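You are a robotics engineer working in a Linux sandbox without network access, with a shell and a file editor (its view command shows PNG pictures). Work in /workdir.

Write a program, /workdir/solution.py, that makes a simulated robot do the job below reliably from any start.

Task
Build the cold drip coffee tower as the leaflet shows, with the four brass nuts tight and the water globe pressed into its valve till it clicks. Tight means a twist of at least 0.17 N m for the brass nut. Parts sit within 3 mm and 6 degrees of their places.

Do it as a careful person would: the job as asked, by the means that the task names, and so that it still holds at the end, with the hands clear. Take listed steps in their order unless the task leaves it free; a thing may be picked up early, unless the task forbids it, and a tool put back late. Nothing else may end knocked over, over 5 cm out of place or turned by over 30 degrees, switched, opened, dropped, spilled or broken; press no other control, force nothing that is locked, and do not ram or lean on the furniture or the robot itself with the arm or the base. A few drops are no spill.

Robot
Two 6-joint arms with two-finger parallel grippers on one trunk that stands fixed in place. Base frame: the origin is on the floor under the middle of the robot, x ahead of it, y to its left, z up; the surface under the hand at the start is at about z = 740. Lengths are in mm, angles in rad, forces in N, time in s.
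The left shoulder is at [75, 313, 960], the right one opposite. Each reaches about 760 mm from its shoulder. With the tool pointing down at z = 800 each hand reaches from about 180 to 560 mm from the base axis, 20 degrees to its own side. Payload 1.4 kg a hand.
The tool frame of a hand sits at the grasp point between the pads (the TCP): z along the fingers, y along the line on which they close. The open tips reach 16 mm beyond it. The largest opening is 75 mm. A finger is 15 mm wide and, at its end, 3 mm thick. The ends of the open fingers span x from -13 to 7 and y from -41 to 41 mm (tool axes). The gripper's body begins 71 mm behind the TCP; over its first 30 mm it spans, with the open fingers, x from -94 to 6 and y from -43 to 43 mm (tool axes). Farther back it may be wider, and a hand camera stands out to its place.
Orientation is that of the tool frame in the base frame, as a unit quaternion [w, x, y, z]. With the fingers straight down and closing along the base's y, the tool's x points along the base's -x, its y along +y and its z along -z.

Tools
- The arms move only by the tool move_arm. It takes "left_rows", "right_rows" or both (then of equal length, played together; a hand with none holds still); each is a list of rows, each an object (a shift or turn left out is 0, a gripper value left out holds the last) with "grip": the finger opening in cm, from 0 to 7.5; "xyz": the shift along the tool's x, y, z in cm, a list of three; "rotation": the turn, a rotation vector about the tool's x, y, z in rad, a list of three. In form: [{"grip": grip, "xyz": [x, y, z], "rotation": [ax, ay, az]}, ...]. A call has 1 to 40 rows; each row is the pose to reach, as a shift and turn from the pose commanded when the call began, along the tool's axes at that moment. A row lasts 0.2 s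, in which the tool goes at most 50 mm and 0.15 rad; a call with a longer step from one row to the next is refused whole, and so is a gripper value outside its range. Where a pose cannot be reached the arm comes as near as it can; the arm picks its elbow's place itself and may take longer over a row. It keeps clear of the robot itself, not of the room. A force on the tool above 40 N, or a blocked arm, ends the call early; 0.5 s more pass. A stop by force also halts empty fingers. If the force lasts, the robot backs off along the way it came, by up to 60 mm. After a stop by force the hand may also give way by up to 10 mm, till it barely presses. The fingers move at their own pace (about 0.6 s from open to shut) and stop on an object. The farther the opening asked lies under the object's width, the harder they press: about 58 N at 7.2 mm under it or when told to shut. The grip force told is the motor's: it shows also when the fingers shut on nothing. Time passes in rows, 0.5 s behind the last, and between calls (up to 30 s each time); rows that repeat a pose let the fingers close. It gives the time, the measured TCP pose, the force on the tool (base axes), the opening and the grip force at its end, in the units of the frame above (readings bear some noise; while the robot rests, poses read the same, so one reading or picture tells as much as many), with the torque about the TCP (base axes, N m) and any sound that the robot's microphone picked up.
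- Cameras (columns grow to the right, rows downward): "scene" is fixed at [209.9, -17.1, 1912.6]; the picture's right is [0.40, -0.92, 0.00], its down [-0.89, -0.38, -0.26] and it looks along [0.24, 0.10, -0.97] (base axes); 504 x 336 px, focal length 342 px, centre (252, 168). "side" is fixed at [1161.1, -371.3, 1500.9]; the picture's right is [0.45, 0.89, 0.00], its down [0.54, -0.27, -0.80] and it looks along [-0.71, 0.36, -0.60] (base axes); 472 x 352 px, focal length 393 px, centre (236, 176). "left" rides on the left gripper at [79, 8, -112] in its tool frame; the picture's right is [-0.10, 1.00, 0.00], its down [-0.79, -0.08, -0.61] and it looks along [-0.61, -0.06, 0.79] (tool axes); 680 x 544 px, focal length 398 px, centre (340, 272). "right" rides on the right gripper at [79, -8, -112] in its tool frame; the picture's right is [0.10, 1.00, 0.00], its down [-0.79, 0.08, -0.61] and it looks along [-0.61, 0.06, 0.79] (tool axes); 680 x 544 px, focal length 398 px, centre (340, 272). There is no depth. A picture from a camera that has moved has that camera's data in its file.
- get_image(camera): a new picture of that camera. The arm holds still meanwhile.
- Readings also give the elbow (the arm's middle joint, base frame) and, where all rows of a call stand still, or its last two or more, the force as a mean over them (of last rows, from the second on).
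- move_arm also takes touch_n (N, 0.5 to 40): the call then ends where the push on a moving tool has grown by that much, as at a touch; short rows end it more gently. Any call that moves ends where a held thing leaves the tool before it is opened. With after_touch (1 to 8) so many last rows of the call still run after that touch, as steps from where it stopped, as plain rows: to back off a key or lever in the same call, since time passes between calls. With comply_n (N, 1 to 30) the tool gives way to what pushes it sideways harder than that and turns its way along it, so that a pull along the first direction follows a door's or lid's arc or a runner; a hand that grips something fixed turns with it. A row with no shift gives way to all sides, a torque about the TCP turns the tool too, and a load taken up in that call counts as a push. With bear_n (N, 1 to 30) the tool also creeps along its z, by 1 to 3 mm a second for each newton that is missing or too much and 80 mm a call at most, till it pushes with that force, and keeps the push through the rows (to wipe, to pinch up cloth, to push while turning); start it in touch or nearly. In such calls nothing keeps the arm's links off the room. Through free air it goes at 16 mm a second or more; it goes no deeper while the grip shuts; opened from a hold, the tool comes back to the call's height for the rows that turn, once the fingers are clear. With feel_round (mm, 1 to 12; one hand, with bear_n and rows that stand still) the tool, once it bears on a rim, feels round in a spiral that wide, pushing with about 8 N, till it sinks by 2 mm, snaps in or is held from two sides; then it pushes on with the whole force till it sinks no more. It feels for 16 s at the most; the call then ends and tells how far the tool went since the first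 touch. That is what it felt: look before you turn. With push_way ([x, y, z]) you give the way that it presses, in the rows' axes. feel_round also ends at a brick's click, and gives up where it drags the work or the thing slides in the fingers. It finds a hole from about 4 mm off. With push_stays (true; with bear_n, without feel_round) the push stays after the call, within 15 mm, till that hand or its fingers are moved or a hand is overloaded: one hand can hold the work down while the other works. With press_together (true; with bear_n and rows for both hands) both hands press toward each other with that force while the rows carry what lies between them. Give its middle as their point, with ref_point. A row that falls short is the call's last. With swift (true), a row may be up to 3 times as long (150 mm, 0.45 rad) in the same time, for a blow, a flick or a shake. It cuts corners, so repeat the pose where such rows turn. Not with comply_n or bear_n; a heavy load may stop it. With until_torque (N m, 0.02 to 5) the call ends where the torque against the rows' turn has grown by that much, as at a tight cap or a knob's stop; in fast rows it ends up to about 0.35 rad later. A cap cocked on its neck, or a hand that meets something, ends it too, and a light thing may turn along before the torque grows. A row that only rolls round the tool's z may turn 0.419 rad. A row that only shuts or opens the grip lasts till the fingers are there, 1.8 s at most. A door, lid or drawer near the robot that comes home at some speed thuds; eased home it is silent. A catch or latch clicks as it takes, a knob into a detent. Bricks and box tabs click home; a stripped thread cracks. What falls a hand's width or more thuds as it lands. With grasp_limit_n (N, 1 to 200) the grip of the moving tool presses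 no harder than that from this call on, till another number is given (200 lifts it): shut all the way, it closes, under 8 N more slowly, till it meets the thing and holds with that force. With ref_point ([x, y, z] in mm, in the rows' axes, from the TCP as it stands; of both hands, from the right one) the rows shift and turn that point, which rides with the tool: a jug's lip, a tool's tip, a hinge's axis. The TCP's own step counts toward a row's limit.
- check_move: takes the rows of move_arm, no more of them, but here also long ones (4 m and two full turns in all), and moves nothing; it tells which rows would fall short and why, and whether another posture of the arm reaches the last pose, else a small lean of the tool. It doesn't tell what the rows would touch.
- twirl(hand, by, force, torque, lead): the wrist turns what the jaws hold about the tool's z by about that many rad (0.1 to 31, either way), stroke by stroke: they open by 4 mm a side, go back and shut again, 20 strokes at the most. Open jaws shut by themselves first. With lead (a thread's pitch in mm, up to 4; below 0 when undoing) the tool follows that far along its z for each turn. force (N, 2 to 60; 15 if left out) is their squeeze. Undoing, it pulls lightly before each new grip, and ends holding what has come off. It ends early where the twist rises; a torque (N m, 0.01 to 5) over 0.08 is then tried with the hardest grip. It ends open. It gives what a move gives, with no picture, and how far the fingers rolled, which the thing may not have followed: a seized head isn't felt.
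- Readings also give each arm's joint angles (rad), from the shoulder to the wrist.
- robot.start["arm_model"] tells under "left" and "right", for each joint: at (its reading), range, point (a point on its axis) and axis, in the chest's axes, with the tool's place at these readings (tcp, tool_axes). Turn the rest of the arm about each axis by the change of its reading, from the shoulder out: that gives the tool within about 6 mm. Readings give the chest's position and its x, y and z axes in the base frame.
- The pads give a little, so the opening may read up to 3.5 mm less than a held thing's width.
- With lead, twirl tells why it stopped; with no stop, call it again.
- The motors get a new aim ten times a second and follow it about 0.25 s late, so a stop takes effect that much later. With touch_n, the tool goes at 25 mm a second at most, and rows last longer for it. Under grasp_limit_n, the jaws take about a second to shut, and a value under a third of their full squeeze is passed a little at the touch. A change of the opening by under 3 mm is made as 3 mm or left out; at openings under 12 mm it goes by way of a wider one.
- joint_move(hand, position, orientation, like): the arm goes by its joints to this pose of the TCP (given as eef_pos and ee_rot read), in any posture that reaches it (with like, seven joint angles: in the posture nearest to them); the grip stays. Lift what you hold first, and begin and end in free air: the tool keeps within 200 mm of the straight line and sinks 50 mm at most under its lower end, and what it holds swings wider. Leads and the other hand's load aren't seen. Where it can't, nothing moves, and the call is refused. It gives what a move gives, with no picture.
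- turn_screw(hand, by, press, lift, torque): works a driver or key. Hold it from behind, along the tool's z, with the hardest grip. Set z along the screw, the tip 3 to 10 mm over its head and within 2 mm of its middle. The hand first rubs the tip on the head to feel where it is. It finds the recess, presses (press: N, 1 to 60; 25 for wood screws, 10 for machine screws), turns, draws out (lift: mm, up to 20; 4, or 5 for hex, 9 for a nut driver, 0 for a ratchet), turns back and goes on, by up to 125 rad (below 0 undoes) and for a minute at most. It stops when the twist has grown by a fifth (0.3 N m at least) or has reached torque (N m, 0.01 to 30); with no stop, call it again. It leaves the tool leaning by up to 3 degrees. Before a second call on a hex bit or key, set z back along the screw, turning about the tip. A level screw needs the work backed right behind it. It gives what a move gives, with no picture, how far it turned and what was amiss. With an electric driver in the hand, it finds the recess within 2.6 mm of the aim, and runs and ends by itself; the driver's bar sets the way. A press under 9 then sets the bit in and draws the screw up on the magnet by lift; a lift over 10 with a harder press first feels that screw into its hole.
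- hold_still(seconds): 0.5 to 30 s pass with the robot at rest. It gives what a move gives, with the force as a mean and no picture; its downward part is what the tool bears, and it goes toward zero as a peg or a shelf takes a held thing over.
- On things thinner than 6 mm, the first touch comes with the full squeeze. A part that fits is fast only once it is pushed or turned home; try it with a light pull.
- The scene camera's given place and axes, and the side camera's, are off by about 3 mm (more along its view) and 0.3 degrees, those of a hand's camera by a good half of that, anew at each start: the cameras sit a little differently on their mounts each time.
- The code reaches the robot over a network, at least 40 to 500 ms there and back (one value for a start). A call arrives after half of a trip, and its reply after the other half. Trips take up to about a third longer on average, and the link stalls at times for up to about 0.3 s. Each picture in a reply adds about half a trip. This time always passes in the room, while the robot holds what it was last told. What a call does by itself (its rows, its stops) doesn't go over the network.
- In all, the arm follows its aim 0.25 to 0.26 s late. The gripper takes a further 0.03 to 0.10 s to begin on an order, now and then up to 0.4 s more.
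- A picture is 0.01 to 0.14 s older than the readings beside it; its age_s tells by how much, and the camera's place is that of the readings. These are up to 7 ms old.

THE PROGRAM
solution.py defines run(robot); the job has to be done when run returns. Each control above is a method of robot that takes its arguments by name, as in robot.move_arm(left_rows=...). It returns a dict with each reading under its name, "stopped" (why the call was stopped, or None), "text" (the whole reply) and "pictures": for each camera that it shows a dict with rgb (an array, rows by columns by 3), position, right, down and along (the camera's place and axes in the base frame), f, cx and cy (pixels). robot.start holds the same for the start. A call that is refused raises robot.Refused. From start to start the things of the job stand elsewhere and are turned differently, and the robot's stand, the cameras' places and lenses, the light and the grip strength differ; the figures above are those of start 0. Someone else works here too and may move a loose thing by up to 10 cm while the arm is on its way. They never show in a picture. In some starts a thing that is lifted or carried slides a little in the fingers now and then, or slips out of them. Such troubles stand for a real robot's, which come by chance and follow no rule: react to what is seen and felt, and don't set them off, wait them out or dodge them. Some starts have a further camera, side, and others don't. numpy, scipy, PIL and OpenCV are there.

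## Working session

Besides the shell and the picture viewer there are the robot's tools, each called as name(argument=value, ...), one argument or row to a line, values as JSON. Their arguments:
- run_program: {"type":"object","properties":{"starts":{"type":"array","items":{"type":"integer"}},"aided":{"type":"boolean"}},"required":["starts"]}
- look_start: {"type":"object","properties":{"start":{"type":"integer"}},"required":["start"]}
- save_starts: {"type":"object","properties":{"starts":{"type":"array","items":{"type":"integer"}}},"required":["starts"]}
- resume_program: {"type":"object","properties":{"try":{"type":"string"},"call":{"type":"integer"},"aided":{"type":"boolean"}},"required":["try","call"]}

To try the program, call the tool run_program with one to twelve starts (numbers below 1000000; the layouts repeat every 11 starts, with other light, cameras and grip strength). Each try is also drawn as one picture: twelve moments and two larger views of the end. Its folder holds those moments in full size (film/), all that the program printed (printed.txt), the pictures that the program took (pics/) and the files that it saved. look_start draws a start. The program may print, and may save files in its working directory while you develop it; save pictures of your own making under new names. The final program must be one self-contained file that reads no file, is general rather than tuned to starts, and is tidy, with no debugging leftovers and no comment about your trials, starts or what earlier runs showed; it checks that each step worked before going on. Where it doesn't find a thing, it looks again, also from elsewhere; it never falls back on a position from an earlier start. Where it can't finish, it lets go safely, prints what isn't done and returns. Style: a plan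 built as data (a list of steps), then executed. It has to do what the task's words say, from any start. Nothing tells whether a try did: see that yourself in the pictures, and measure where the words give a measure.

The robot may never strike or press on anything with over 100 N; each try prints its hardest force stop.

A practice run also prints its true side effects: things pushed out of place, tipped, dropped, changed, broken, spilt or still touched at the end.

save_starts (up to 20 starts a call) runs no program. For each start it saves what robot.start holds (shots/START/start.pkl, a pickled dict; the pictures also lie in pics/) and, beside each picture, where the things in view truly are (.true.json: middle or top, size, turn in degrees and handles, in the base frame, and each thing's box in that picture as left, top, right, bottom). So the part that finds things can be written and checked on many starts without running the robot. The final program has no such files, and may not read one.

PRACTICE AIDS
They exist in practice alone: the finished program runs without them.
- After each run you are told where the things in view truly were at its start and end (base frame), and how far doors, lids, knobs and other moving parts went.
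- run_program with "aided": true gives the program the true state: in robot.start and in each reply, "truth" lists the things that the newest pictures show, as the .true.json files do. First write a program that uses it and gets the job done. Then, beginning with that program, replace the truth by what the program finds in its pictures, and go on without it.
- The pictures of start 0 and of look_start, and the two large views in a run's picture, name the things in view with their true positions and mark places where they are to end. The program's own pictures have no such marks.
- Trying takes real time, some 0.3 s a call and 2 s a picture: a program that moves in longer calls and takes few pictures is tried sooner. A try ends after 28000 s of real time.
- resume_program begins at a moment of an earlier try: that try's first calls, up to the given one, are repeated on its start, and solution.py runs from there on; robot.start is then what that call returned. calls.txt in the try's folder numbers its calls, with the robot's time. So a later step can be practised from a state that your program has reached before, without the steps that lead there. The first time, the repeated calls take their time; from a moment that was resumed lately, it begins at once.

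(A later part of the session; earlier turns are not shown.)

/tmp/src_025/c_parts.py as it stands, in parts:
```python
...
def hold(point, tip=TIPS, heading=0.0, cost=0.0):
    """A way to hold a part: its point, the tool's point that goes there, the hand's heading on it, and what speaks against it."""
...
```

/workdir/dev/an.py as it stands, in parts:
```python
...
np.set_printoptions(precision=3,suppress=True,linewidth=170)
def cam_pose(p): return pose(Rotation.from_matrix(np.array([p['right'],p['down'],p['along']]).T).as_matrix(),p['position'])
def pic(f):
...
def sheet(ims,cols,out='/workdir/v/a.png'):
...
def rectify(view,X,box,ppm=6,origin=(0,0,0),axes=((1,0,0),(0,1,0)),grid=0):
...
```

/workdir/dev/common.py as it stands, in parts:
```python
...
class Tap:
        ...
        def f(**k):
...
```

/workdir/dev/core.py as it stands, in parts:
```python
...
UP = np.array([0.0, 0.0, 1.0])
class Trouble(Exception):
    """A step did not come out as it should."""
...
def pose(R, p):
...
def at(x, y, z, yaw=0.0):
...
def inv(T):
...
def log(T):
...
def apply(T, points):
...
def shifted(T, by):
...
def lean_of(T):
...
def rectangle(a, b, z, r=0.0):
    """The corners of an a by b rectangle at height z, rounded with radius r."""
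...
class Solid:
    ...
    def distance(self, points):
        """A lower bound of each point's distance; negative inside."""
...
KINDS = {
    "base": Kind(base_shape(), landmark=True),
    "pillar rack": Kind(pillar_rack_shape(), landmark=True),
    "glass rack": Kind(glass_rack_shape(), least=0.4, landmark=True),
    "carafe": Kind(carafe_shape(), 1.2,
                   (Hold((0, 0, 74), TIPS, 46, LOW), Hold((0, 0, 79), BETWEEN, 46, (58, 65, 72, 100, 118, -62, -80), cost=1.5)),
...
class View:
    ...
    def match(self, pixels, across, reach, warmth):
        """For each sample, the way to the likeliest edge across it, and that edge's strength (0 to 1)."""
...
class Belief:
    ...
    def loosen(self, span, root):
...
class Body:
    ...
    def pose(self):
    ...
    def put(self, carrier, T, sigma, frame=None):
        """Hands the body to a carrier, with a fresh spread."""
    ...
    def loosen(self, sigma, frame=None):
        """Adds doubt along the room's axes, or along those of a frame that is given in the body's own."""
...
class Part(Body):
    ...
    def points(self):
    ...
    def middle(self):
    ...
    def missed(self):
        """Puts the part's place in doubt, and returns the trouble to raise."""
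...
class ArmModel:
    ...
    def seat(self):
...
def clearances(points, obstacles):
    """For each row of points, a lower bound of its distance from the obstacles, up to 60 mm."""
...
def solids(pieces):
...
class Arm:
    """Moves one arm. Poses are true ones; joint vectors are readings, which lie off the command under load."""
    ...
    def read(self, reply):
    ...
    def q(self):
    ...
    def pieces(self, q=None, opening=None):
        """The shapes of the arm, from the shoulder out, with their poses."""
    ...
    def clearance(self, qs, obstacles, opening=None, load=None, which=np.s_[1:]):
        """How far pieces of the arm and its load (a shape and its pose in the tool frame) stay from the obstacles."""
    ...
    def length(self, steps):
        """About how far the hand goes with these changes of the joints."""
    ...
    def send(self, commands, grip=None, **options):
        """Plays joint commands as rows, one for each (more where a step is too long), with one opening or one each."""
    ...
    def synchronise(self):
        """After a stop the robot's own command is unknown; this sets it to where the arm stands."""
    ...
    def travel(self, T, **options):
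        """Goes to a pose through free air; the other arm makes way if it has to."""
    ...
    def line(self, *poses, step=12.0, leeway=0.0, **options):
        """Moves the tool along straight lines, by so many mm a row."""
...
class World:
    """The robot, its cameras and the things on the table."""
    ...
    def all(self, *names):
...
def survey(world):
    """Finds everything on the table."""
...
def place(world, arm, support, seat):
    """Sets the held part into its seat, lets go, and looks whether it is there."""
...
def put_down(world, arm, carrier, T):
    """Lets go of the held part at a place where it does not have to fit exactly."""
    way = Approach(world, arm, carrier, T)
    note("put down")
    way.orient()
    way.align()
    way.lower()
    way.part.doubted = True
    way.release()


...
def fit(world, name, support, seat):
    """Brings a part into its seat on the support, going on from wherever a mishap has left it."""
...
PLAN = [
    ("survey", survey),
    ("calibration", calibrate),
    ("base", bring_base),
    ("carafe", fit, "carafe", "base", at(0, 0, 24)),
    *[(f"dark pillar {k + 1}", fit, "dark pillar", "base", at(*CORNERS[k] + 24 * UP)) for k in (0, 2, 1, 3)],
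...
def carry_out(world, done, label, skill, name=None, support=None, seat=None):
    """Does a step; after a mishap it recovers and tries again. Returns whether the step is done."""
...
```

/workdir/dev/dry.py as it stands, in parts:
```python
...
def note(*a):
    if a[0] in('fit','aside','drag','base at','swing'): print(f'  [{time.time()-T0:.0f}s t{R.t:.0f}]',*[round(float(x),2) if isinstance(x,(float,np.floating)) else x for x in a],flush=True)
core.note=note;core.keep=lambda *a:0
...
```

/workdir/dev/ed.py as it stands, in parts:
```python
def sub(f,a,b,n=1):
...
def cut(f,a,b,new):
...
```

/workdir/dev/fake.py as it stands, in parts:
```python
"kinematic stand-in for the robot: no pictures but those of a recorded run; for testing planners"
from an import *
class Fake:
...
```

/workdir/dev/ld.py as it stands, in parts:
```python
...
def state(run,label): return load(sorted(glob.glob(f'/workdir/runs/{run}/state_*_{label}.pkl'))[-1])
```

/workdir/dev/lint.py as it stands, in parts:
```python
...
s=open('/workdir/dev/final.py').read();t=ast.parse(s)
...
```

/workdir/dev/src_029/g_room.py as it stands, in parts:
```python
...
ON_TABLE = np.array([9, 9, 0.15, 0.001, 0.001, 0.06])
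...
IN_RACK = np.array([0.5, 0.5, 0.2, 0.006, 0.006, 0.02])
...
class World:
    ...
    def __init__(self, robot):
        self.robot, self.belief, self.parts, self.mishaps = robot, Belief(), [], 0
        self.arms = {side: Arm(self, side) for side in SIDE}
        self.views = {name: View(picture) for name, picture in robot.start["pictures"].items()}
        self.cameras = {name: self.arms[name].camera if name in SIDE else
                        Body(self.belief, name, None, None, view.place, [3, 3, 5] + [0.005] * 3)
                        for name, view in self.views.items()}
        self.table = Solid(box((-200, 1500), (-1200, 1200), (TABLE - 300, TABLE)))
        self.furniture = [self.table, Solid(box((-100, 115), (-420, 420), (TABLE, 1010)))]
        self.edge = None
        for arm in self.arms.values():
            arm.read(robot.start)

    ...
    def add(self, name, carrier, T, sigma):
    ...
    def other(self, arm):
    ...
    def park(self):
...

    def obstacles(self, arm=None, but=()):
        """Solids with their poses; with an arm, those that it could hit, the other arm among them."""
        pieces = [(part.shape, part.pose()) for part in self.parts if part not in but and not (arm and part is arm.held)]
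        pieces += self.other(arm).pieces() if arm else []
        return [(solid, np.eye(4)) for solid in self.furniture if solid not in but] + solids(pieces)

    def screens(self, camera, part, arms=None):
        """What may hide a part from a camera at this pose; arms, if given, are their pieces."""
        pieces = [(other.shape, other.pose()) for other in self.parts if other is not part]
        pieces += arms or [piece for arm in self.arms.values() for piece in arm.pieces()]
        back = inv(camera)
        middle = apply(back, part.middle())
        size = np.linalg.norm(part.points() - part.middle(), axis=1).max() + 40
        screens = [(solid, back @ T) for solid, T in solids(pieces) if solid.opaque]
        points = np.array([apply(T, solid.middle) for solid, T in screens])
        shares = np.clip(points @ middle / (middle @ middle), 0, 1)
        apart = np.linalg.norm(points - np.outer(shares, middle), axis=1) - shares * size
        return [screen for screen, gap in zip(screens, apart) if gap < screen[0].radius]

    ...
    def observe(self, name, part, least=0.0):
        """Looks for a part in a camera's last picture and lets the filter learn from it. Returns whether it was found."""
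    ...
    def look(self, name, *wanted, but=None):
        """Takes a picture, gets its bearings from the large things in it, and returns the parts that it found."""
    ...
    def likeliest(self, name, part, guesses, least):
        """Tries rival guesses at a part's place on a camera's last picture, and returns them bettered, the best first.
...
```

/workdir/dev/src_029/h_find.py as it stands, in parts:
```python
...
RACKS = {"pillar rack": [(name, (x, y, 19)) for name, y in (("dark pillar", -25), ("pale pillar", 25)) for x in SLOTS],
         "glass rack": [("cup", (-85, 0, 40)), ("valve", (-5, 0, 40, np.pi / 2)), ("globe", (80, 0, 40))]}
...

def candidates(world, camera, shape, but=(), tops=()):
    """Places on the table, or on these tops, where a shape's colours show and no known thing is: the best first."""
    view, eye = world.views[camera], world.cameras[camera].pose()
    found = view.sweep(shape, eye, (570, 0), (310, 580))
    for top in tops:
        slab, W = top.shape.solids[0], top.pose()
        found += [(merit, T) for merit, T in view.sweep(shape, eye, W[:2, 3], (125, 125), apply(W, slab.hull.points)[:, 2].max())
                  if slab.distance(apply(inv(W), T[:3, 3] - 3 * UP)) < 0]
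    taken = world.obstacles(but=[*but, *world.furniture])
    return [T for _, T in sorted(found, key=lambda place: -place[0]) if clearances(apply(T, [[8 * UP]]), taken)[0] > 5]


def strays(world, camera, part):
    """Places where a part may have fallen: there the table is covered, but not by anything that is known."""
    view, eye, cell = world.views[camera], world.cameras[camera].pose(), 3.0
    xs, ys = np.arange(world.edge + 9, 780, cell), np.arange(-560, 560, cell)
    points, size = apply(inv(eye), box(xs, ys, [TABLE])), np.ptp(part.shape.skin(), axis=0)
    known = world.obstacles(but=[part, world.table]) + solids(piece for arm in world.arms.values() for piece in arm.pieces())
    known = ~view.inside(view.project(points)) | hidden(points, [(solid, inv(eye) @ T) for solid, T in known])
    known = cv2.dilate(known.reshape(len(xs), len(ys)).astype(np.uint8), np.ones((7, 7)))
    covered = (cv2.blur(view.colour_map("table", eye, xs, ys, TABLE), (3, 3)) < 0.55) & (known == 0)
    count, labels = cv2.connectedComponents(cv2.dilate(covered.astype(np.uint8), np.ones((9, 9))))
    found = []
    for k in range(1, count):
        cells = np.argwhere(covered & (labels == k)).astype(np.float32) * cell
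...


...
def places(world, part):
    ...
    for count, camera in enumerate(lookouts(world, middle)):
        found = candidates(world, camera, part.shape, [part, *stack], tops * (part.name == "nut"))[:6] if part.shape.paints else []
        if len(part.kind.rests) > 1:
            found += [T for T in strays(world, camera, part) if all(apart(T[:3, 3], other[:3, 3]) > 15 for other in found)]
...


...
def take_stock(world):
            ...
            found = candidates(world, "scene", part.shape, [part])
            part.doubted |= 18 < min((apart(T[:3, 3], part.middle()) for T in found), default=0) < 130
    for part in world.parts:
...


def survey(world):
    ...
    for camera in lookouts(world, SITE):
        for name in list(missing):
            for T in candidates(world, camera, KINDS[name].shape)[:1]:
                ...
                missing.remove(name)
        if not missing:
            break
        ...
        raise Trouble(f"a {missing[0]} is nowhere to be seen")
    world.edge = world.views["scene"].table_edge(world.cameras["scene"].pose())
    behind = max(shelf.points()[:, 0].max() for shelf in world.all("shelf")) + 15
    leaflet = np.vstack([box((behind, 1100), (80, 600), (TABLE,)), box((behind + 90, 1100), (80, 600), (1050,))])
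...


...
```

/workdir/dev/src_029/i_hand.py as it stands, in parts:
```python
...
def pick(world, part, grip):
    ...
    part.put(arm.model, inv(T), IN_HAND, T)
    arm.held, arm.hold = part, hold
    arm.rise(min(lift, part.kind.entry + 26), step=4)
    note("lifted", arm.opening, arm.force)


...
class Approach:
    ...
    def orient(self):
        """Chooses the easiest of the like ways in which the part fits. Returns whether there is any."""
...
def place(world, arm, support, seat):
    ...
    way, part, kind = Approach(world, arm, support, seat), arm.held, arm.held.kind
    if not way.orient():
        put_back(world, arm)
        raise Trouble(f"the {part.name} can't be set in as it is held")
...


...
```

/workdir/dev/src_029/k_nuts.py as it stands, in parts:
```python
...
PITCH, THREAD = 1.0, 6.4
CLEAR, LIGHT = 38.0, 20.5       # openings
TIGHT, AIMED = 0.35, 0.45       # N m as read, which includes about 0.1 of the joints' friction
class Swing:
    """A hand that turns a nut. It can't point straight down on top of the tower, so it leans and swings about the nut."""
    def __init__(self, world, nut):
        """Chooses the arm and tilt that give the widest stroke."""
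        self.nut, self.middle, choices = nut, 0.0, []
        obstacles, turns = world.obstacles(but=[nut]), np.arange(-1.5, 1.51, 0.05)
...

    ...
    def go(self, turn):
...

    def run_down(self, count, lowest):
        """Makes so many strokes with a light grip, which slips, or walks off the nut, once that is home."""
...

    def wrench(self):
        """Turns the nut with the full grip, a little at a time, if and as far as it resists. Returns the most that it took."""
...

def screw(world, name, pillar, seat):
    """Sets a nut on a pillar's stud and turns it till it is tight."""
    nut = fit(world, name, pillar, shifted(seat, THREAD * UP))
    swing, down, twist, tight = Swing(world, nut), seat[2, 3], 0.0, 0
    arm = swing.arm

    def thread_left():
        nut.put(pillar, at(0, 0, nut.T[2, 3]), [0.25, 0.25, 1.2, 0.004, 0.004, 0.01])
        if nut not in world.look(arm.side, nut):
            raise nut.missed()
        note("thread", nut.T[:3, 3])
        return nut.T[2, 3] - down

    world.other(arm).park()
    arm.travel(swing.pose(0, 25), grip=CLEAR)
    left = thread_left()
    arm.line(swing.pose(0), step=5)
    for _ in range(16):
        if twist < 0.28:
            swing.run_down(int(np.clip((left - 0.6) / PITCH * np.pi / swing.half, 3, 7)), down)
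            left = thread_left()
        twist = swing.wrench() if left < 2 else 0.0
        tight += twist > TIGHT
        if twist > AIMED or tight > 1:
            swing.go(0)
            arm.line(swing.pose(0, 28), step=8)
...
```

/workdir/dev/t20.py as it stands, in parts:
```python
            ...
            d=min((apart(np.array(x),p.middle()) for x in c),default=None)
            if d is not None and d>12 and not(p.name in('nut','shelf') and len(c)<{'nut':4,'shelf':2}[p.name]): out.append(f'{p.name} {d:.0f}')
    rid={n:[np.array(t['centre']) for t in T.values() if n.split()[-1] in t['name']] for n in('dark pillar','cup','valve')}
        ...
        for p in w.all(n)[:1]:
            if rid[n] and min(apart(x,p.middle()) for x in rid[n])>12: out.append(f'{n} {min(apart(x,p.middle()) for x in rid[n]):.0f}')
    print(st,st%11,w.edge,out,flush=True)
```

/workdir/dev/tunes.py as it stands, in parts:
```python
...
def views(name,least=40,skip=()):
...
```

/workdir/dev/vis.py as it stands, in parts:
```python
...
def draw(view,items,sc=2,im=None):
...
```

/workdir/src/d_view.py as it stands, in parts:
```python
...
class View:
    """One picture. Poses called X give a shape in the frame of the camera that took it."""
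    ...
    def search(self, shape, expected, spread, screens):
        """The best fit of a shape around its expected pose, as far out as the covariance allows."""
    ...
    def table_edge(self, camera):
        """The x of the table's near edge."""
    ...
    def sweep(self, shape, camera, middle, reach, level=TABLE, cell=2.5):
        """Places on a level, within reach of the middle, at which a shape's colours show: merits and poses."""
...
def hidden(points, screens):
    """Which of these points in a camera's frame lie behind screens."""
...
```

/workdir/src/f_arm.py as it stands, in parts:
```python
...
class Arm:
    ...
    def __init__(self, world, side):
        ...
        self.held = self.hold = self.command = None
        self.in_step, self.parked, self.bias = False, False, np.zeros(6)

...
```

```bash
cd /workdir/dev; python3 - <<'E'
from ed import *
cut('h_find.py','def candidates(','def strays(','''def candidates(world, camera, shape, but=(), tops=()):
    """Merits and places on the table, or on these tops, where a shape's colours show and no known thing is: the best first."""
    view, eye = world.views[camera], world.cameras[camera].pose()
    found = view.sweep(shape, eye, (570, 0), (310, 580))
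    for top in tops:
        slab, W = top.shape.solids[0], top.pose()
        found += [(merit, T) for merit, T in view.sweep(shape, eye, W[:2, 3], (125, 125), apply(W, slab.hull.points)[:, 2].max())
                  if slab.distance(apply(inv(W), T[:3, 3] - 3 * UP)) < 0]
    taken = world.obstacles(but=[*but, *world.furniture])
    arms = [(solid, inv(eye) @ T) for solid, T in solids(world.arm_pieces())]
    return [(merit, T) for merit, T in sorted(found, key=lambda place: -place[0])
            if clearances(apply(T, [[8 * UP]]), taken)[0] > 5 and hidden(apply(inv(eye) @ T, shape.paints[0][1]), arms).mean() < 0.7]


''')
sub('g_room.py','''    def obstacles(self''','''    def arm_pieces(self):
        return [piece for arm in self.arms.values() for piece in arm.pieces()]

    def obstacles(self''')
sub('g_room.py','pieces += arms or [piece for arm in self.arms.values() for piece in arm.pieces()]','pieces += arms or self.arm_pieces()')
sub('h_find.py','solids(piece for arm in world.arms.values() for piece in arm.pieces())','solids(world.arm_pieces())')
sub('h_find.py','''        found = candidates(world, camera, part.shape, [part, *stack], tops * (part.name == "nut"))[:6] if part.shape.paints else []
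''','''        found = candidates(world, camera, part.shape, [part, *stack], tops * (part.name == "nut")) if part.shape.paints else []
        found = [T for _, T in found[:6]]
''')
sub('h_find.py','part.middle()) for T in found), default=0)','part.middle()) for _, T in found), default=0)')
cut('h_find.py','        for name in list(missing):','        if not missing:','''        merits = {name: [merit for merit, _ in candidates(world, camera, KINDS[name].shape)[:1]] for name in set(missing)}
        for name in sorted(missing, key=lambda name: (name != "nut", merits[name]), reverse=True):
            guesses = [(2 * merit, None, T, ON_TABLE) for merit, T in candidates(world, camera, KINDS[name].shape)[:3]]
            if guesses:
                part = world.add(name, *guesses[0][1:])
                if part.kind.landmark:
                    part.put(*world.likeliest(camera, part, guesses, 0)[0][1:])
                for rider, spot in RACKS.get(name, ()):
                    world.add(rider, part, at(*spot), IN_RACK)
                world.observe(camera, part)
                part.loosen(ON_TABLE * (0.7 if name in RACKS else 0.2))
                missing.remove(name)
''')
E
export OMP_NUM_THREADS=1; python3 build.py; sed -i 's/d>12 and/d>36 and/; s/for x in rid\[n\])>12/for x in rid[n])>36/' t20.py; time ( (python3 t20.py 1000 1050 > /tmp/t20a.txt 2>&1 &) ; python3 t20.py 1050 1100 > /tmp/t20b.txt 2>&1); sleep 15; cat /tmp/t20a.txt /tmp/t20b.txt | grep -v '\[\]'
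```

```text
1004 3 292.0 ['carafe 126']
1008 7 284.0 ['carafe 207', 'filter 777', 'cup 46']
1011 10 290.0 ['dark pillar 197']
1017 5 290.0 ['dark pillar 406']
1018 6 280.0 ['shelf 87']
1021 9 292.0 ['carafe 116', 'filter 826']
1022 10 284.0 ['filter 841']
1026 3 None ['a carafe is nowhere to be seen']
1030 7 286.0 ['carafe 471']
1036 2 292.0 ['filter 802']
1040 6 286.0 ['dark pillar 705']
1048 3 292.0 ['carafe 510']
1049 4 282.0 ['carafe 357']
1050 5 284.0 ['filter 532']
1051 6 280.0 ['dark pillar 567']
1057 1 288.0 ['filter 836', 'carafe 215']
1058 2 282.0 ['dark pillar 154']
1059 3 290.0 ['carafe 114']
1060 4 284.0 ['carafe 176']
1062 6 286.0 ['filter 516', 'carafe 270']
1063 7 288.0 ['shelf 79']
1065 9 288.0 ['filter 831', 'carafe 136']
1066 10 288.0 ['filter 853']
1067 0 286.0 ['dark pillar 140']
1069 2 272.0 ['dark pillar 160']
1071 4 296.0 ['dark pillar 137']
1078 0 290.0 ['carafe 230']
1081 3 288.0 ['carafe 497']
1088 10 292.0 ['filter 856']
1094 5 290.0 ['dark pillar 150']
1098 9 284.0 ['filter 495']
real	2m8.274s
user	2m3.483s
sys	0m1.347s
```

```bash
cd /workdir/dev; export OMP_NUM_THREADS=1; cat > t24.py <<'E'
import sys,core
from fake import *
core.note=lambda *a:0
core.World.park=lambda w:0
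core.face=lambda *a,**k:False
Fake.get_image=lambda s,camera:dict(pictures={camera:s.start['pictures'][camera]})
ims=[]
for st in map(int,sys.argv[1:]):
    R=Fake(st);w=World(R)
    try: survey(w)
    except Trouble as e: print(e)
    C=inv(w.cameras['scene'].pose());v=w.views['scene']
    im=draw(v,[(p.shape,C@p.pose()) for p in w.parts if p.carrier is None],1);cv2.putText(im,str(st),(2,14),0,.5,(0,255,255));ims.append(im)
sheet(ims,3)
E
python3 t24.py 1058 1067 1069 1071 1018 1063
```

```text
(no output)
```

View /workdir/v/a.png

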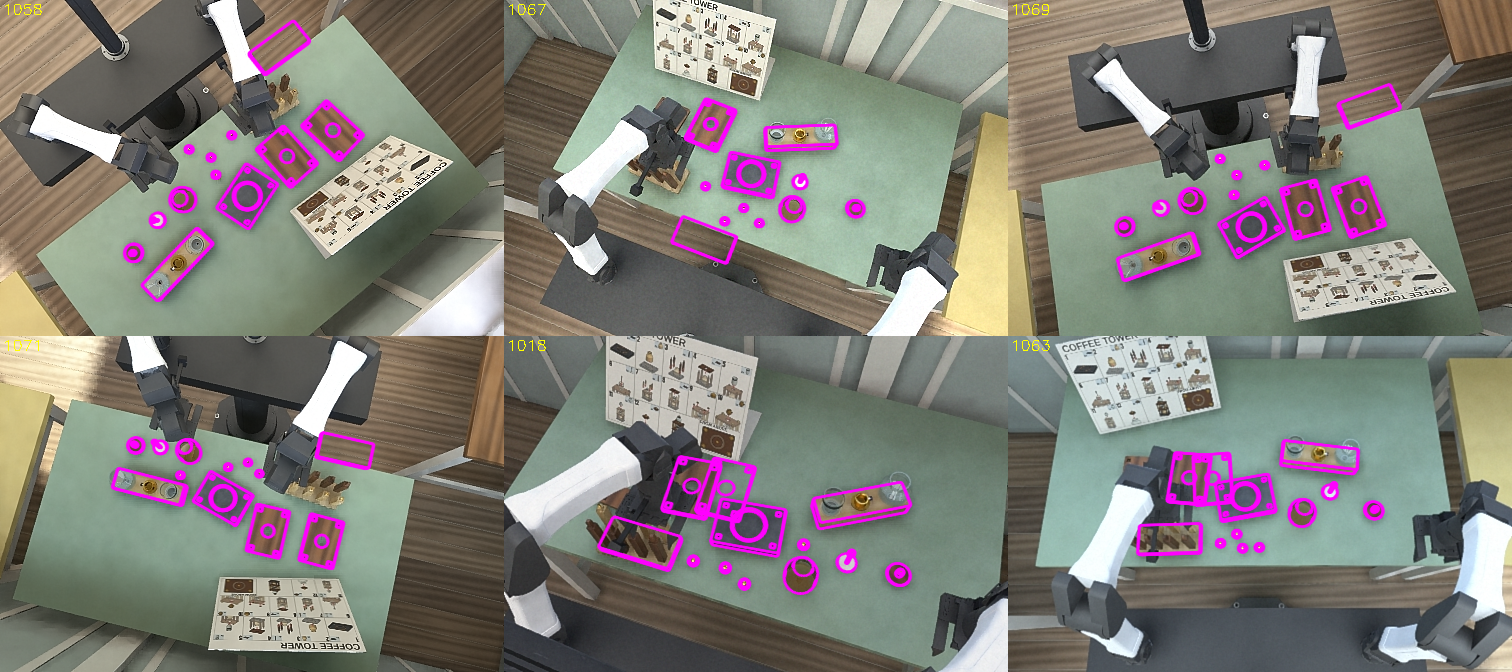

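```bash
cd /workdir/dev; python3 - <<'E'
from ed import *
sub('g_room.py','        self.edge = None\n','        self.edge = self.views["scene"].table_edge(self.cameras["scene"].pose())\n')
sub('h_find.py','    world.edge = world.views["scene"].table_edge(world.cameras["scene"].pose())\n','')
sub('h_find.py','''    return [(merit, T) for merit, T in sorted(found, key=lambda place: -place[0])
            if clearances(apply(T, [[8 * UP]]), taken)[0] > 5 and hidden(apply(inv(eye) @ T, shape.paints[0][1]), arms).mean() < 0.7]
''','''    return [(merit, T) for merit, T in sorted(found, key=lambda place: -place[0])
            if T[0, 3] > world.edge - 5 and clearances(apply(T, [[8 * UP]]), taken)[0] > 5
            and hidden(apply(inv(eye) @ T, shape.paints[0][1]), arms).mean() < 0.7]
''')
cut('k_nuts.py','def screw(',None,'''def screw(world, name, pillar, seat):
    """Sets a nut on a pillar's stud and turns it till it is tight."""
    nut = fit(world, name, pillar, shifted(seat, THREAD * UP))
    swing, down, twist, tight = Swing(world, nut), seat[2, 3], 0.0, 0
    arm = swing.arm
    world.other(arm).park()
    arm.travel(swing.pose(0, 25), grip=CLEAR)
    if not swing.see():
        raise nut.missed()
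    arm.line(swing.pose(0), step=5)
    for _ in range(16):
        if twist < 0.28:
            swing.run_down(int(np.clip((nut.T[2, 3] - down - 0.6) / PITCH * np.pi / swing.half, 3, 7)), down)
            if not swing.see():
                swing.leave()
                if not swing.see():
                    raise nut.missed()
                arm.line(swing.pose(0), step=5)
        twist = swing.wrench() if nut.T[2, 3] - down < 2 else 0.0
        tight += twist > TIGHT
        if twist > AIMED or tight > 1:
            swing.leave()
            return nut
    raise Trouble("a nut does not get tight")
''')
sub('k_nuts.py','self.nut, self.middle, choices = nut, 0.0, []','self.world, self.nut, self.middle, choices = world, nut, 0.0, []')
sub('k_nuts.py','''    def run_down(self''','''    def leave(self):
        self.go(0)
        self.arm.line(self.pose(0, 25), step=8)

    def see(self):
        """Looks how high the nut is on its stud. Returns whether it is there."""
        nut, side = self.nut, self.arm.side
        self.world.look(side)
        for sway in (0.25, 1.0):
            nut.put(nut.carrier, at(0, 0, nut.T[2, 3]), [sway, sway, 1.2, 0.004, 0.004, 0.01])
            if self.world.observe(side, nut):
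                note("thread", nut.T[:3, 3], sway)
                return True
        return False

    def run_down(self''')
E
python3 build.py; python3 lint.py | tail -3
cat > dry2.py <<'E'
"dry2.py seed rate start...: the plan from a checkpoint with perfect perception and injected misses; tests planners and recovery"
import sys,os,traceback
exec(open('ld.py').read())
from fake import Fake
seed,rate=int(sys.argv[1]),float(sys.argv[2]);V=os.environ.get('V')
def note(*a):
    if V and a[0] in('fit','aside','drag','base at','swing','nudge','put down'): print(f'  [{time.time()-T0:.0f}s t{R.t:.0f}]',*[round(float(x),2) if isinstance(x,(float,np.floating)) else x for x in a],flush=True)
keep=lambda *a:0
def mishap(w):
    e=sys.exc_info()[1];print('     ',[f.name for f in traceback.extract_tb(e.__traceback__)][1:],'' if isinstance(e,Trouble) else 'BUG '+repr(e),flush=True)
press=lambda arm:rng.random()>3*rate
Swing.wrench=lambda s:(s.go(-s.half*rng.random()),1)[1]
def _likeliest(w,name,part,g,least):
    W=TRUE.get(id(part))
    if isinstance(g[0][1],ArmModel): return [(0,*g[0][1:])]
    return [(2,*g[0][1:])]
World.likeliest=_likeliest
TRUE={}
World.scores=lambda w,n,p:[float(rng.random()>rate)]*len(n)
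glance=lambda w:0
strays=lambda *a:[]
candidates=lambda *a:[]
World.observe=lambda w,name,part,least=0:rng.random()>rate
World.look=lambda w,name,*wanted,but=0:list(w.parts) if rng.random()>rate else []
World.picture=lambda w,name:0
def _map(v,colour,cam,xs,ys,z): return np.ones((len(xs),len(ys)),np.float32)
View.colour_map=_map
find_knob=lambda *a:0
Arm.FRICTION=np.zeros(6);Arm.holding=lambda a,q,push=0,twist=0:q
def _grip(arm,opening):
    if opening==0: opening=arm.hold.width if arm.held else R.width
    arm.synchronise();return arm.send([arm.q],grip=opening)
Arm.grip=_grip
_pick=pick
def pick(w,body,g): R.width=g.hold.width;_pick(w,body,g)
def tow(w,base,corner,track): base.T=track[-1]
_ride=Arm.ride
def ride(arm,way,**k):
    if way is not None:
        obs,load=arm.world.obstacles(arm),arm.held and (arm.held.shape,arm.held.T)
        qs=np.vstack([np.linspace(a,b,int(arm.length(b-a)/8)+2) for a,b in zip(way[1:-2],way[2:-1])])
        g=arm.clearance(qs,obs,load=load);i=g.argmin();GAPS.append(g[i])
        if g[i]<14:
            ds=[(arm.clearance([qs[i]],solids([(p.shape,p.pose())]),load=load)[0],p.name) for p in arm.world.parts if p is not arm.held]
            print(f'   skim {LABEL[0]} {arm.side} {g[i]:.0f} at {i}/{len(qs)} ends {g[0]:.0f} {g[-1]:.0f}',min(ds)[1],round(min(ds)[0]),arm.held and arm.held.name,[f.name for f in traceback.extract_stack()][-4:-1],flush=True)
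    _ride(arm,way,**k)
Arm.ride=ride
for st in map(int,sys.argv[3:]):
    T0=time.time();rng=np.random.default_rng([seed,st]);GAPS=[];LABEL=[0]
    w,done=state(f'029_start{st}','calibration');R=Fake(st%11);w.robot=R
    if w.edge>500: w.edge=288.
    for a in w.arms.values(): R.q[a.side]=a.command=a.q;R.w[a.side]=a.opening
    print('start',st,flush=True)
    for step in PLAN[2:]:
        LABEL[0]=step[0]
        if not carry_out(w,done,*step): print('FAILED',step[0]);break
    print(f'  end {time.time()-T0:.0f}s sim {R.t:.0f} mishaps {w.mishaps} gaps',np.percentile(GAPS,[0,5,25]),flush=True)
E
export OMP_NUM_THREADS=1; (timeout 550 python3 dry2.py 0 0 48 49 50 51 52 53 > /tmp/a.txt 2>&1 &); timeout 550 python3 dry2.py 0 0 58 54 55 56 57 > /tmp/b.txt 2>&1; cat /tmp/a.txt /tmp/b.txt | cut -c1-170 | head -80
```

```text
unused set()
unused attr set()
2223 lines; long: 8 max 142
start 48
  end 68s sim 1421 mishaps 0 gaps [23.084 27.384 28.75 ]
start 49
  end 71s sim 1439 mishaps 0 gaps [25.991 27.642 29.054]
start 50
  end 62s sim 1361 mishaps 0 gaps [16.046 27.527 29.097]
start 51
  end 76s sim 1485 mishaps 0 gaps [25.782 27.528 29.72 ]
start 52
  end 58s sim 1479 mishaps 0 gaps [16.684 27.024 28.777]
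start 53
start 58
   skim nut 4 left 12 at 41/111 ends 18 38 nut 12 nut ['place', 'align', 'travel']
  end 78s sim 1458 mishaps 0 gaps [11.734 27.399 28.504]
start 54
  end 69s sim 1405 mishaps 0 gaps [21.499 27.472 29.357]
start 55
  end 72s sim 1425 mishaps 0 gaps [17.757 27.263 29.734]
start 56
   skim nut 2 left 13 at 220/221 ends 60 13 shelf 13 None ['pick', 'pick', 'travel']
  end 67s sim 1416 mishaps 2 gaps [13.131 27.87  29.383]
start 57
  end 74s sim 1440 mishaps 0 gaps [21.727 27.223 28.594]
```

```bash
cd /workdir/dev; export OMP_NUM_THREADS=1; (timeout 570 python3 dry2.py 1 0.06 48 49 50 51 52 53 > /tmp/a.txt 2>&1 &); timeout 570 python3 dry2.py 1 0.06 58 54 55 56 57 > /tmp/b.txt 2>&1; cat /tmp/a.txt /tmp/b.txt | grep -E "^start|end |FAILED|BUG|skim|Error" | cut -c1-170 | head -50;  cat /tmp/a.txt /tmp/b.txt | grep -E "^[a-z].*: " | sed 's/^[^:]*: //;s/the [a-z]* pillar/the X/;s/the \(nut\|cup\|shelf\|base\|carafe\|filter\|valve\|globe\|lid\)/the X/' | sort | uniq -c
```

```text
start 48
  end 96s sim 1459 mishaps 2 gaps [21.099 27.509 29.507]
start 49
  end 83s sim 1520 mishaps 3 gaps [25.991 27.625 29.912]
start 50
  end 70s sim 1479 mishaps 4 gaps [15.758 27.41  29.352]
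start 51
  end 90s sim 1523 mishaps 1 gaps [25.782 27.565 29.675]
start 52
  end 65s sim 1507 mishaps 1 gaps [16.684 26.853 28.909]
start 53
start 58
  end 117s sim 1559 mishaps 3 gaps [17.972 27.531 29.839]
start 54
  end 72s sim 1438 mishaps 1 gaps [21.043 26.945 28.816]
start 55
   skim nut 1 left 8 at 182/183 ends 60 8 pale pillar 8 None ['pick', 'pick', 'travel']
  end 82s sim 1563 mishaps 5 gaps [ 7.621 26.673 30.15 ]
start 56
   skim nut 2 left 13 at 220/221 ends 60 13 shelf 13 None ['pick', 'pick', 'travel']
  end 80s sim 1451 mishaps 3 gaps [13.131 27.956 29.678]
start 57
   skim nut 1 left 13 at 200/201 ends 60 13 shelf 13 None ['pick', 'pick', 'travel']
  end 104s sim 1706 mishaps 8 gaps [12.698 27.441 29.278]
      6 the X does not go home
     24 the X is not where it should be
```

```bash
cd /workdir/dev; tail -n 8 /tmp/a.txt | cut -c1-170; pgrep -fa dry2; diff -r src_029 ../src | grep -c '^[<>]'
```

```text
start 52
upper shelf: the shelf is not where it should be
      ['fit', 'place'] 
  end 65s sim 1507 mishaps 1 gaps [16.684 26.853 28.909]
start 53
upper shelf: the shelf is not where it should be
      ['fit', 'place'] 
  end 73s sim 1485 mishaps 1 gaps [24.89  27.905 30.019]
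109
```

```bash
cd /workdir/dev; export OMP_NUM_THREADS=1; cat > marg.py <<'E'
"marg.py NNN...: margins of the looks that a step depends on"
import sys,glob,re,numpy as np
from core import KINDS
R={}
for f in [f for n in sys.argv[1:] for f in sorted(glob.glob(f'/workdir/runs/{n}_start*/out.txt'))]:
    last=[];name=None;side=None
    for l in open(f):
        m=re.match(r'      (\w+) ([a-z ]+) (ok|NO) ?([\d.]*)',l)
        if m: last.append((m[1],m[2],float(m[4] or 0)));continue
        m=re.match(r'\[\d+ t\d+\] (.*)',l)
        if not m: continue
        t=m[1];k=re.match(r'fit ([a-z ]+) (left|right)',t)
        if k: name,side=k[1],k[2]
        own=[s for c,n,s in last if n==name and c==side];oth=[s for c,n,s in last if n==name and c!=side]
        if t.startswith('pick miss') and own: R.setdefault(('pick',name),[]).append((own[-2] if len(own)>1 else own[0],f[14:25]))
        if t.startswith(('aligned','placed')) and own and oth: R.setdefault((t.split()[0],name),[]).append((max(own[-1],(own[-1]+oth[-1])/2),f[14:25]))
        if not t.startswith('SLID'): last=[]
for k in sorted(R):
    v=sorted(R[k]);s=np.array([x for x,_ in v])
    if s[0]<KINDS[k[1]].least+0.1: print(*k,'least',KINDS[k[1]].least,len(s),s[:5].round(2),np.median(s).round(2),v[0][1])
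E
python3 marg.py 029 026
```

```text
aligned globe least 0.38 19 [0.47 0.5  0.5  0.51 0.51] 0.53 029_start48
aligned nut least 0.45 78 [0.49 0.51 0.52 0.52 0.54] 0.6 029_start58
pick carafe least 0.4 24 [0.44 0.49 0.52 0.53 0.55] 0.61 029_start57
pick dark pillar least 0.45 95 [0.46 0.47 0.47 0.49 0.5 ] 0.65 029_start53
pick globe least 0.38 16 [0.4  0.43 0.44 0.45 0.46] 0.52 026_start31
pick nut least 0.45 150 [0.46 0.48 0.49 0.5  0.5 ] 0.64 029_start55
pick shelf least 0.5 44 [0.57 0.68 0.7  0.7  0.71] 0.8 029_start53
```

```bash
cd /workdir/runs; for d in 02[2-9]_start*; do grep -E '^[a-z].*: ' $d/out.txt 2>/dev/null | uniq -c | awk -v d=$d '$1>=2{print d,$0}'; done | sed 's/  */ /g' | cut -c1-120; echo; grep -hE '^[a-z].*: ' 02[5-9]_start*/out.txt | sed 's/^[^:]*: //' | cut -c1-60 | sort | uniq -c | sort -rn | head -40
```

```text
023_start0 2 upper shelf: the base is not where it should be
023_start1 4 dark pillar 4: the dark pillar is nowhere to be seen
023_start10 2 dark pillar 1: the dark pillar is not where it should be
023_start10 2 dark pillar 3: the dark pillar is not where it should be
023_start11 2 nut 1: the nut is not where it should be
023_start11 3 nut 1: the nut is not where it should be
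023_start2 2 nut 1: the nut is not where it should be
023_start2 2 nut 1: the pale pillar is nowhere to be seen
023_start4 2 pale pillar 3: the pale pillar does not go home
023_start5 6 nut 1: the nut is not where it should be
023_start6 2 nut 1: the pale pillar is not where it should be
023_start7 2 base: the nut is not where it should be
023_start7 4 upper shelf: the shelf is nowhere to be seen
023_start8 4 nut 2: no grip takes the nut to its place
023_start9 6 nut 1: the hand was stopped at a nut
024_start1 8 s: no grip can move the shelf
024_start3 2 p: the dark pillar can't be made out in the hand
024_start5 8 p: no grip can move the dark pillar
024_start8 8 p: no grip can move the dark pillar
024_start8 8 n1: no grip can move the nut
025_start14 3 nut 1: the nut does not go home
025_start14 2 nut 1: the base is not where it should be
025_start14 3 nut 1: the nut does not go home
025_start17 7 carafe: the carafe is nowhere to be seen
026_start24 7 filter: the filter is nowhere to be seen
026_start26 7 valve: the valve is nowhere to be seen
026_start28 8 dark pillar 2: no clear way for the left arm
026_start35 8 dark pillar 4: no clear way for the left arm
028_start36 4 valve: no grip can move the valve
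028_start37 2 carafe: the carafe is nowhere to be seen
028_start37 4 cup: no grip can move the cup
028_start37 3 globe: the globe can't be made out in the hand
028_start39 4 valve: no grip can move the valve
028_start40 4 cup: the cup can't be made out in the hand
028_start41 4 cup: no grip can move the cup
028_start41 5 pale pillar 4: no grip can move the pale pillar
028_start42 4 filter: the filter is nowhere to be seen
028_start42 4 valve: no grip can move the valve
028_start43 5 pale pillar 4: no grip can move the pale pillar
028_start44 4 cup: no grip can move the cup
028_start44 5 valve: no grip can move the valve
028_start45 5 pale pillar 4: no grip can move the pale pillar
028_start46 4 carafe: the carafe is nowhere to be seen
028_start46 4 filter: no grip can move the filter
028_start46 5 pale pillar 4: no grip can move the pale pillar
028_start47 4 valve: no grip can move the valve
029_start57 2 nut 1: the nut is not where it should be
029_start57 8 nut 1: a place is beyond the right arm
029_start58 8 nut 1: a place is beyond the right arm

     21 no grip can move the valve
     20 no grip can move the pale pillar
     18 OpenCV(4.12.0) /io/opencv/modules/imgproc/src/imgwarp.cpp:17
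     16 no clear way for the left arm
     16 a place is beyond the right arm
     14 the carafe is nowhere to be seen
     12 no grip can move the cup
     11 the filter is nowhere to be seen
     11 the base is not where it should be
     10 the nut is not where it should be
      9 the filter slipped from the fingers
      8 the nut does not go home
      7 the valve slipped from the fingers
      7 the valve is nowhere to be seen
      7 the carafe is not where it should be
      6 the pale pillar slipped from the fingers
      6 the carafe slipped from the fingers
      5 the cup slipped from the fingers
      4 the cup can't be made out in the hand
      4 no grip can move the filter
      3 the shelf slipped from the fingers
      3 the nut slipped from the fingers
      3 the globe can't be made out in the hand
      2 the valve sits askew
      2 the valve is not where it should be
      2 the shelf is not where it should be
      2 the pale pillar is not where it should be
      2 the lid can't be made out in the hand
      2 drop failed
      1 the shelf is nowhere to be seen
      1 the shelf can't be made out in the hand
      1 the pale pillar sits askew
      1 the left arm was stopped on its way
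      1 the globe slipped from the fingers
      1 the globe is not where it should be
      1 the glass rack is nowhere to be seen
      1 the filter is not where it should be
      1 the dark pillar does not go home
      1 the base is nowhere to be seen
      1 a nut does not get tight
```

```bash
cd /workdir/dev; cat x12.py; export OMP_NUM_THREADS=1; python3 - <<'E'
import glob,pickle,re,numpy as np
np.set_printoptions(precision=0,suppress=True,linewidth=200)
for d in sorted(glob.glob('/workdir/runs/02[23569]_start*')):
    try: L=pickle.load(open(d+'/log.pkl','rb'))
    except Exception: continue
    txt=open(d+'/out.txt').read()
    for m in re.finditer(r'the ([a-z ]+) slipped from',txt):
        lf=re.findall(r'\[(\d+) t\d+\] (lifted|closed)',txt[:m.start()])[-1];mi=int(re.search(r'\[(\d+) t\d+\] MISHAP',txt[m.start():])[1])
        cl=int(re.findall(r'\[(\d+) t\d+\] closed',txt[:m.start()])[-1])
        c=[e for e in L if e[0]==cl][0];s=[s for s in('left','right') if s+'_rows' in c[2]][0]
        e=[e for e in L if e[0]<mi and e[1]=='move_arm' and s+'_rows' in e[2]][-1]
        print(d[14:],m[1],'calls',e[0]-cl,'dt',round(e[3]['clock']-c[3]['clock'],1),'moved',np.subtract(e[3][s+'_eef_pos'],c[3][s+'_eef_pos']),str(e[3]['stopped'])[:30],e[3].get('heard',''))
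E
```

```text
_ride = Arm.ride
DROP = {}
def ride(self, way, **options):
    part = self.held
    if way is None or not part or not DROP.get(part.name) or sum(self.length(b - a) for a, b in zip(way, way[1:])) < 80:
        return _ride(self, way, **options)
    DROP[part.name] -= 1
    lengths = np.cumsum([0] + [self.length(b - a) for a, b in zip(way, way[1:])]); s = RNG.uniform(0.15, 0.85) * lengths[-1]
    k = int(np.searchsorted(lengths, s)); q = way[k - 1] + (way[k] - way[k - 1]) * (s - lengths[k - 1]) / (lengths[k] - lengths[k - 1])
    _ride(self, way[:k] + [q], **options)
    note('DROP', part.name, part.middle())
    self.send([self.command] * 2, grip=min(75, self.hold.width + 14))
    self.send([self.command] * 5, grip=0)
    raise Trouble('drop failed')
Arm.ride = ride
@guarded
def run(robot):
    global RNG
    world, done = World(robot), {}
    RNG = np.random.default_rng(int(abs(robot.start['left_eef_pos'][0] * 1000 + robot.start['right_eef_pos'][0] * 10)))
    DROP.update({name: 1 for name in ('filter', 'valve', 'lid')})
    DROP.update({name: int(RNG.random() < 0.6) for name in ('carafe', 'cup', 'globe')})
    DROP['pale pillar'] = int(RNG.random() < 0.3)
    for step in PLAN:
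        if step[0].startswith('nut') or len(step) > 3 and step[3] not in done: continue
        globals()['ATTEMPTS'] = 5
        if not carry_out(world, done, *step):
            note('FAILED', step[0]); let_go(world)
            if step[0] not in ('carafe', 'cup', 'filter', 'lid'): break
            for part in world.all(step[2]): world.parts.remove(part)
    note('END', [s[0] for s in PLAN if s[0] not in done and not s[0].startswith('nut')])
023_start10 shelf calls 3 dt 13.5 moved [ -17. -154.  210.] stopped in row 9 (left hand):  
023_start10 shelf calls 3 dt 13.5 moved [ -17. -154.  210.] stopped in row 9 (left hand):  
023_start5 nut calls 2 dt 5.7 moved [  38. -272.   18.] stopped in row 17 (right hand) 
023_start5 nut calls 2 dt 5.7 moved [  38. -272.   18.] stopped in row 17 (right hand) 
023_start7 nut calls 2 dt 5.9 moved [  23. -136.   54.] stopped in row 14 (right hand) 
023_start7 nut calls 2 dt 5.9 moved [  23. -136.   54.] stopped in row 14 (right hand) 
023_start7 shelf calls 17 dt 46.0 moved [-157.  194.  345.] stopped in row 13 (left hand): thud
023_start7 shelf calls 17 dt 46.0 moved [-157.  194.  345.] stopped in row 13 (left hand): thud
023_start8 shelf calls 3 dt 15.1 moved [-10.  -2. 131.] stopped in row 4 (left hand):  
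023_start8 shelf calls 3 dt 15.1 moved [-10.  -2. 131.] stopped in row 4 (left hand):  
025_start20 nut calls 1 dt 2.2 moved [ 2.  1. 19.] stopped in row 6 (right hand): 
025_start20 nut calls 1 dt 2.2 moved [ 2.  1. 19.] stopped in row 6 (right hand): 
026_start24 filter calls 2 dt 7.3 moved [ 30.  91. 156.] stopped in row 7 (right hand): thud
026_start24 filter calls 2 dt 7.3 moved [ 30.  91. 156.] stopped in row 7 (right hand): thud
026_start26 nut calls 1 dt 2.2 moved [ 2. -0. 21.] stopped in row 6 (right hand): 
026_start26 nut calls 1 dt 2.2 moved [ 2. -0. 21.] stopped in row 6 (right hand): 
026_start26 valve calls 3 dt 12.9 moved [ 27.  63. 193.] stopped in row 7 (right hand): 
026_start26 valve calls 3 dt 12.9 moved [ 27.  63. 193.] stopped in row 7 (right hand): 
026_start34 shelf calls 1 dt 2.6 moved [ 4.  0. 32.] stopped in row 8 (left hand):  
026_start34 shelf calls 1 dt 2.6 moved [ 4.  0. 32.] stopped in row 8 (left hand):  
026_start34 nut calls 3 dt 10.1 moved [  3.   1. 101.] stopped in row 6 (left hand):  
026_start34 nut calls 3 dt 10.1 moved [  3.   1. 101.] stopped in row 6 (left hand):  
029_start48 shelf calls 3 dt 13.0 moved [  7.  -1. 187.] stopped in row 9 (left hand):  
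029_start48 shelf calls 3 dt 13.0 moved [  7.  -1. 187.] stopped in row 9 (left hand):  
029_start51 shelf calls 1 dt 2.7 moved [ 6. -1. 32.] stopped in row 8 (left hand):  
029_start51 shelf calls 1 dt 2.7 moved [ 6. -1. 32.] stopped in row 8 (left hand):  
029_start56 cup calls 3 dt 13.3 moved [-62.  49. 159.] stopped in row 6 (right hand): 
029_start56 cup calls 3 dt 13.3 moved [-62.  49. 159.] stopped in row 6 (right hand): 
```

```bash
cd /workdir/dev; python3 - <<'E'
from ed import *
sub('f_arm.py','self.in_step, self.parked, self.bias = False, False, np.zeros(6)','self.in_step, self.parked, self.bias, self.tries = False, False, np.zeros(6), 0')
sub('i_hand.py','    arm.held, arm.hold = part, hold\n','    arm.held, arm.hold, arm.tries = part, hold, 0\n')
sub('i_hand.py','    if not way.orient():\n        put_back','    arm.tries += 1\n    if arm.tries > 3 or not way.orient():\n        put_back')
E
python3 build.py; export OMP_NUM_THREADS=1; bash g.sh 029_start56 440 505 | cut -c1-140 | grep -v OpenCV | head -14
python3 - <<'E'
s=open('dry2.py').read();i=s.index('for st in map(int');open('dry_lib.py','w').write(s[:i].replace("seed,rate=int(sys.argv[1]),float(sys.argv[2]);V=os.environ.get('V')","seed,rate,V=0,0,1"))
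E
cat > t25.py <<'E'
exec(open('dry_lib.py').read())
T0=time.time();rng=np.random.default_rng(0);GAPS=[];LABEL=[0]
f=sorted(glob.glob('/workdir/runs/029_start56/state_*_mishap.pkl'),key=lambda f:int(f.split('state_')[1].split('_')[0]))[-1]
w,_=load(f);R=Fake(1);w.robot=R;w.edge=288.
for a in w.arms.values(): R.q[a.side]=a.command=a.q;R.w[a.side]=a.opening
cup=w.all('cup')[0];print(cup.middle(),np.degrees(lean_of(cup.pose())),cup.pose()[:3,2],w.furniture[2].hull.points.min(0))
sh=[p for p in w.all('shelf') if p.fitted][0]
try: fit(w,'cup',sh,at(0,0,12));print('ok')
except Trouble as e: print(e)
E
python3 t25.py
```

```text
[440 t1037] lifted 52.7 [0. -0.7 -4.7]
[442 t1047] STOP right stopped in row 6 (right hand): the held thing left the tool; the commanded pose is now the measured one 0.0 [-0.7 0.3
cup: the cup slipped from the fingers
<run_path>.Trouble: the cup slipped from the fingers
[446 t1047] MISHAP
[454 t1067] confirm cup [598.88 -15.86 756.15] 0.0 [0.0, -0.0, -0.12, -0.12]
[457 t1072] confirm cup [625.61 -49.35 826.13] 0.0 [-0.0, -0.12, -0.12, -0.12]
[462 t1085] confirm cup [577.98 81.05 767.62] 89.73 [0.56, 0.53, 0.34, -0.0]
[465 t1091] confirm cup [686.72 78.52 766.95] 90.67 [1.08, 1.01, 0.95, 0.85]
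[472 t1114] confirm shelf [572.5 290. 746.] 0.0 [-0.0, -0.25]
[476 t1123] confirm shelf [560.56 216.13 746.09] 0.04 [1.6, 1.6, 1.34]


[482 t1129] MISHAP
[686.751  78.53  766.972] 90.62878752478689 [-0.366  0.931 -0.011] [663.63  80.   740.  ]
the cup is out of reach
```

```bash
cd /workdir/dev; export OMP_NUM_THREADS=1; python3 - <<'E'
from an import *
ims=[]
for k in range(11):
    best=max((s for s in range(1000,1100) if s%11==k),key=lambda s:-json.load(open(f'/workdir/shots/{s}/pics/000_scene.json'))['along'][2]+json.load(open(f'/workdir/shots/{s}/pics/000_scene.json'))['position'][0]/3000)
    v=View(pic(f'/workdir/shots/{best}/pics/000_scene.png'))
    im=rectify(v,inv(v.place),(-700,700,200,1100),.3,(0,0,740),((0,-1,0),(1,0,0)))
    T=[t for t in json.load(open(f'/workdir/shots/{best}/pics/000_scene.true.json'))['things'] if 'shelf' in t['name']]
    b=max(apply(at(*t['centre'],np.radians(t['yaw'])),rectangle(170,120,0))[:,0].max() for t in T)+15
    cv2.rectangle(im,(int((700-600)*.3),0),(int((700-80)*.3),int((1100-b)*.3)),(0,0,255),1)
    cv2.putText(im,f'{k} {b:.0f}',(2,14),0,.5,(0,255,255));ims.append(im)
sheet(ims,3)
E
```

```text
(no output)
```

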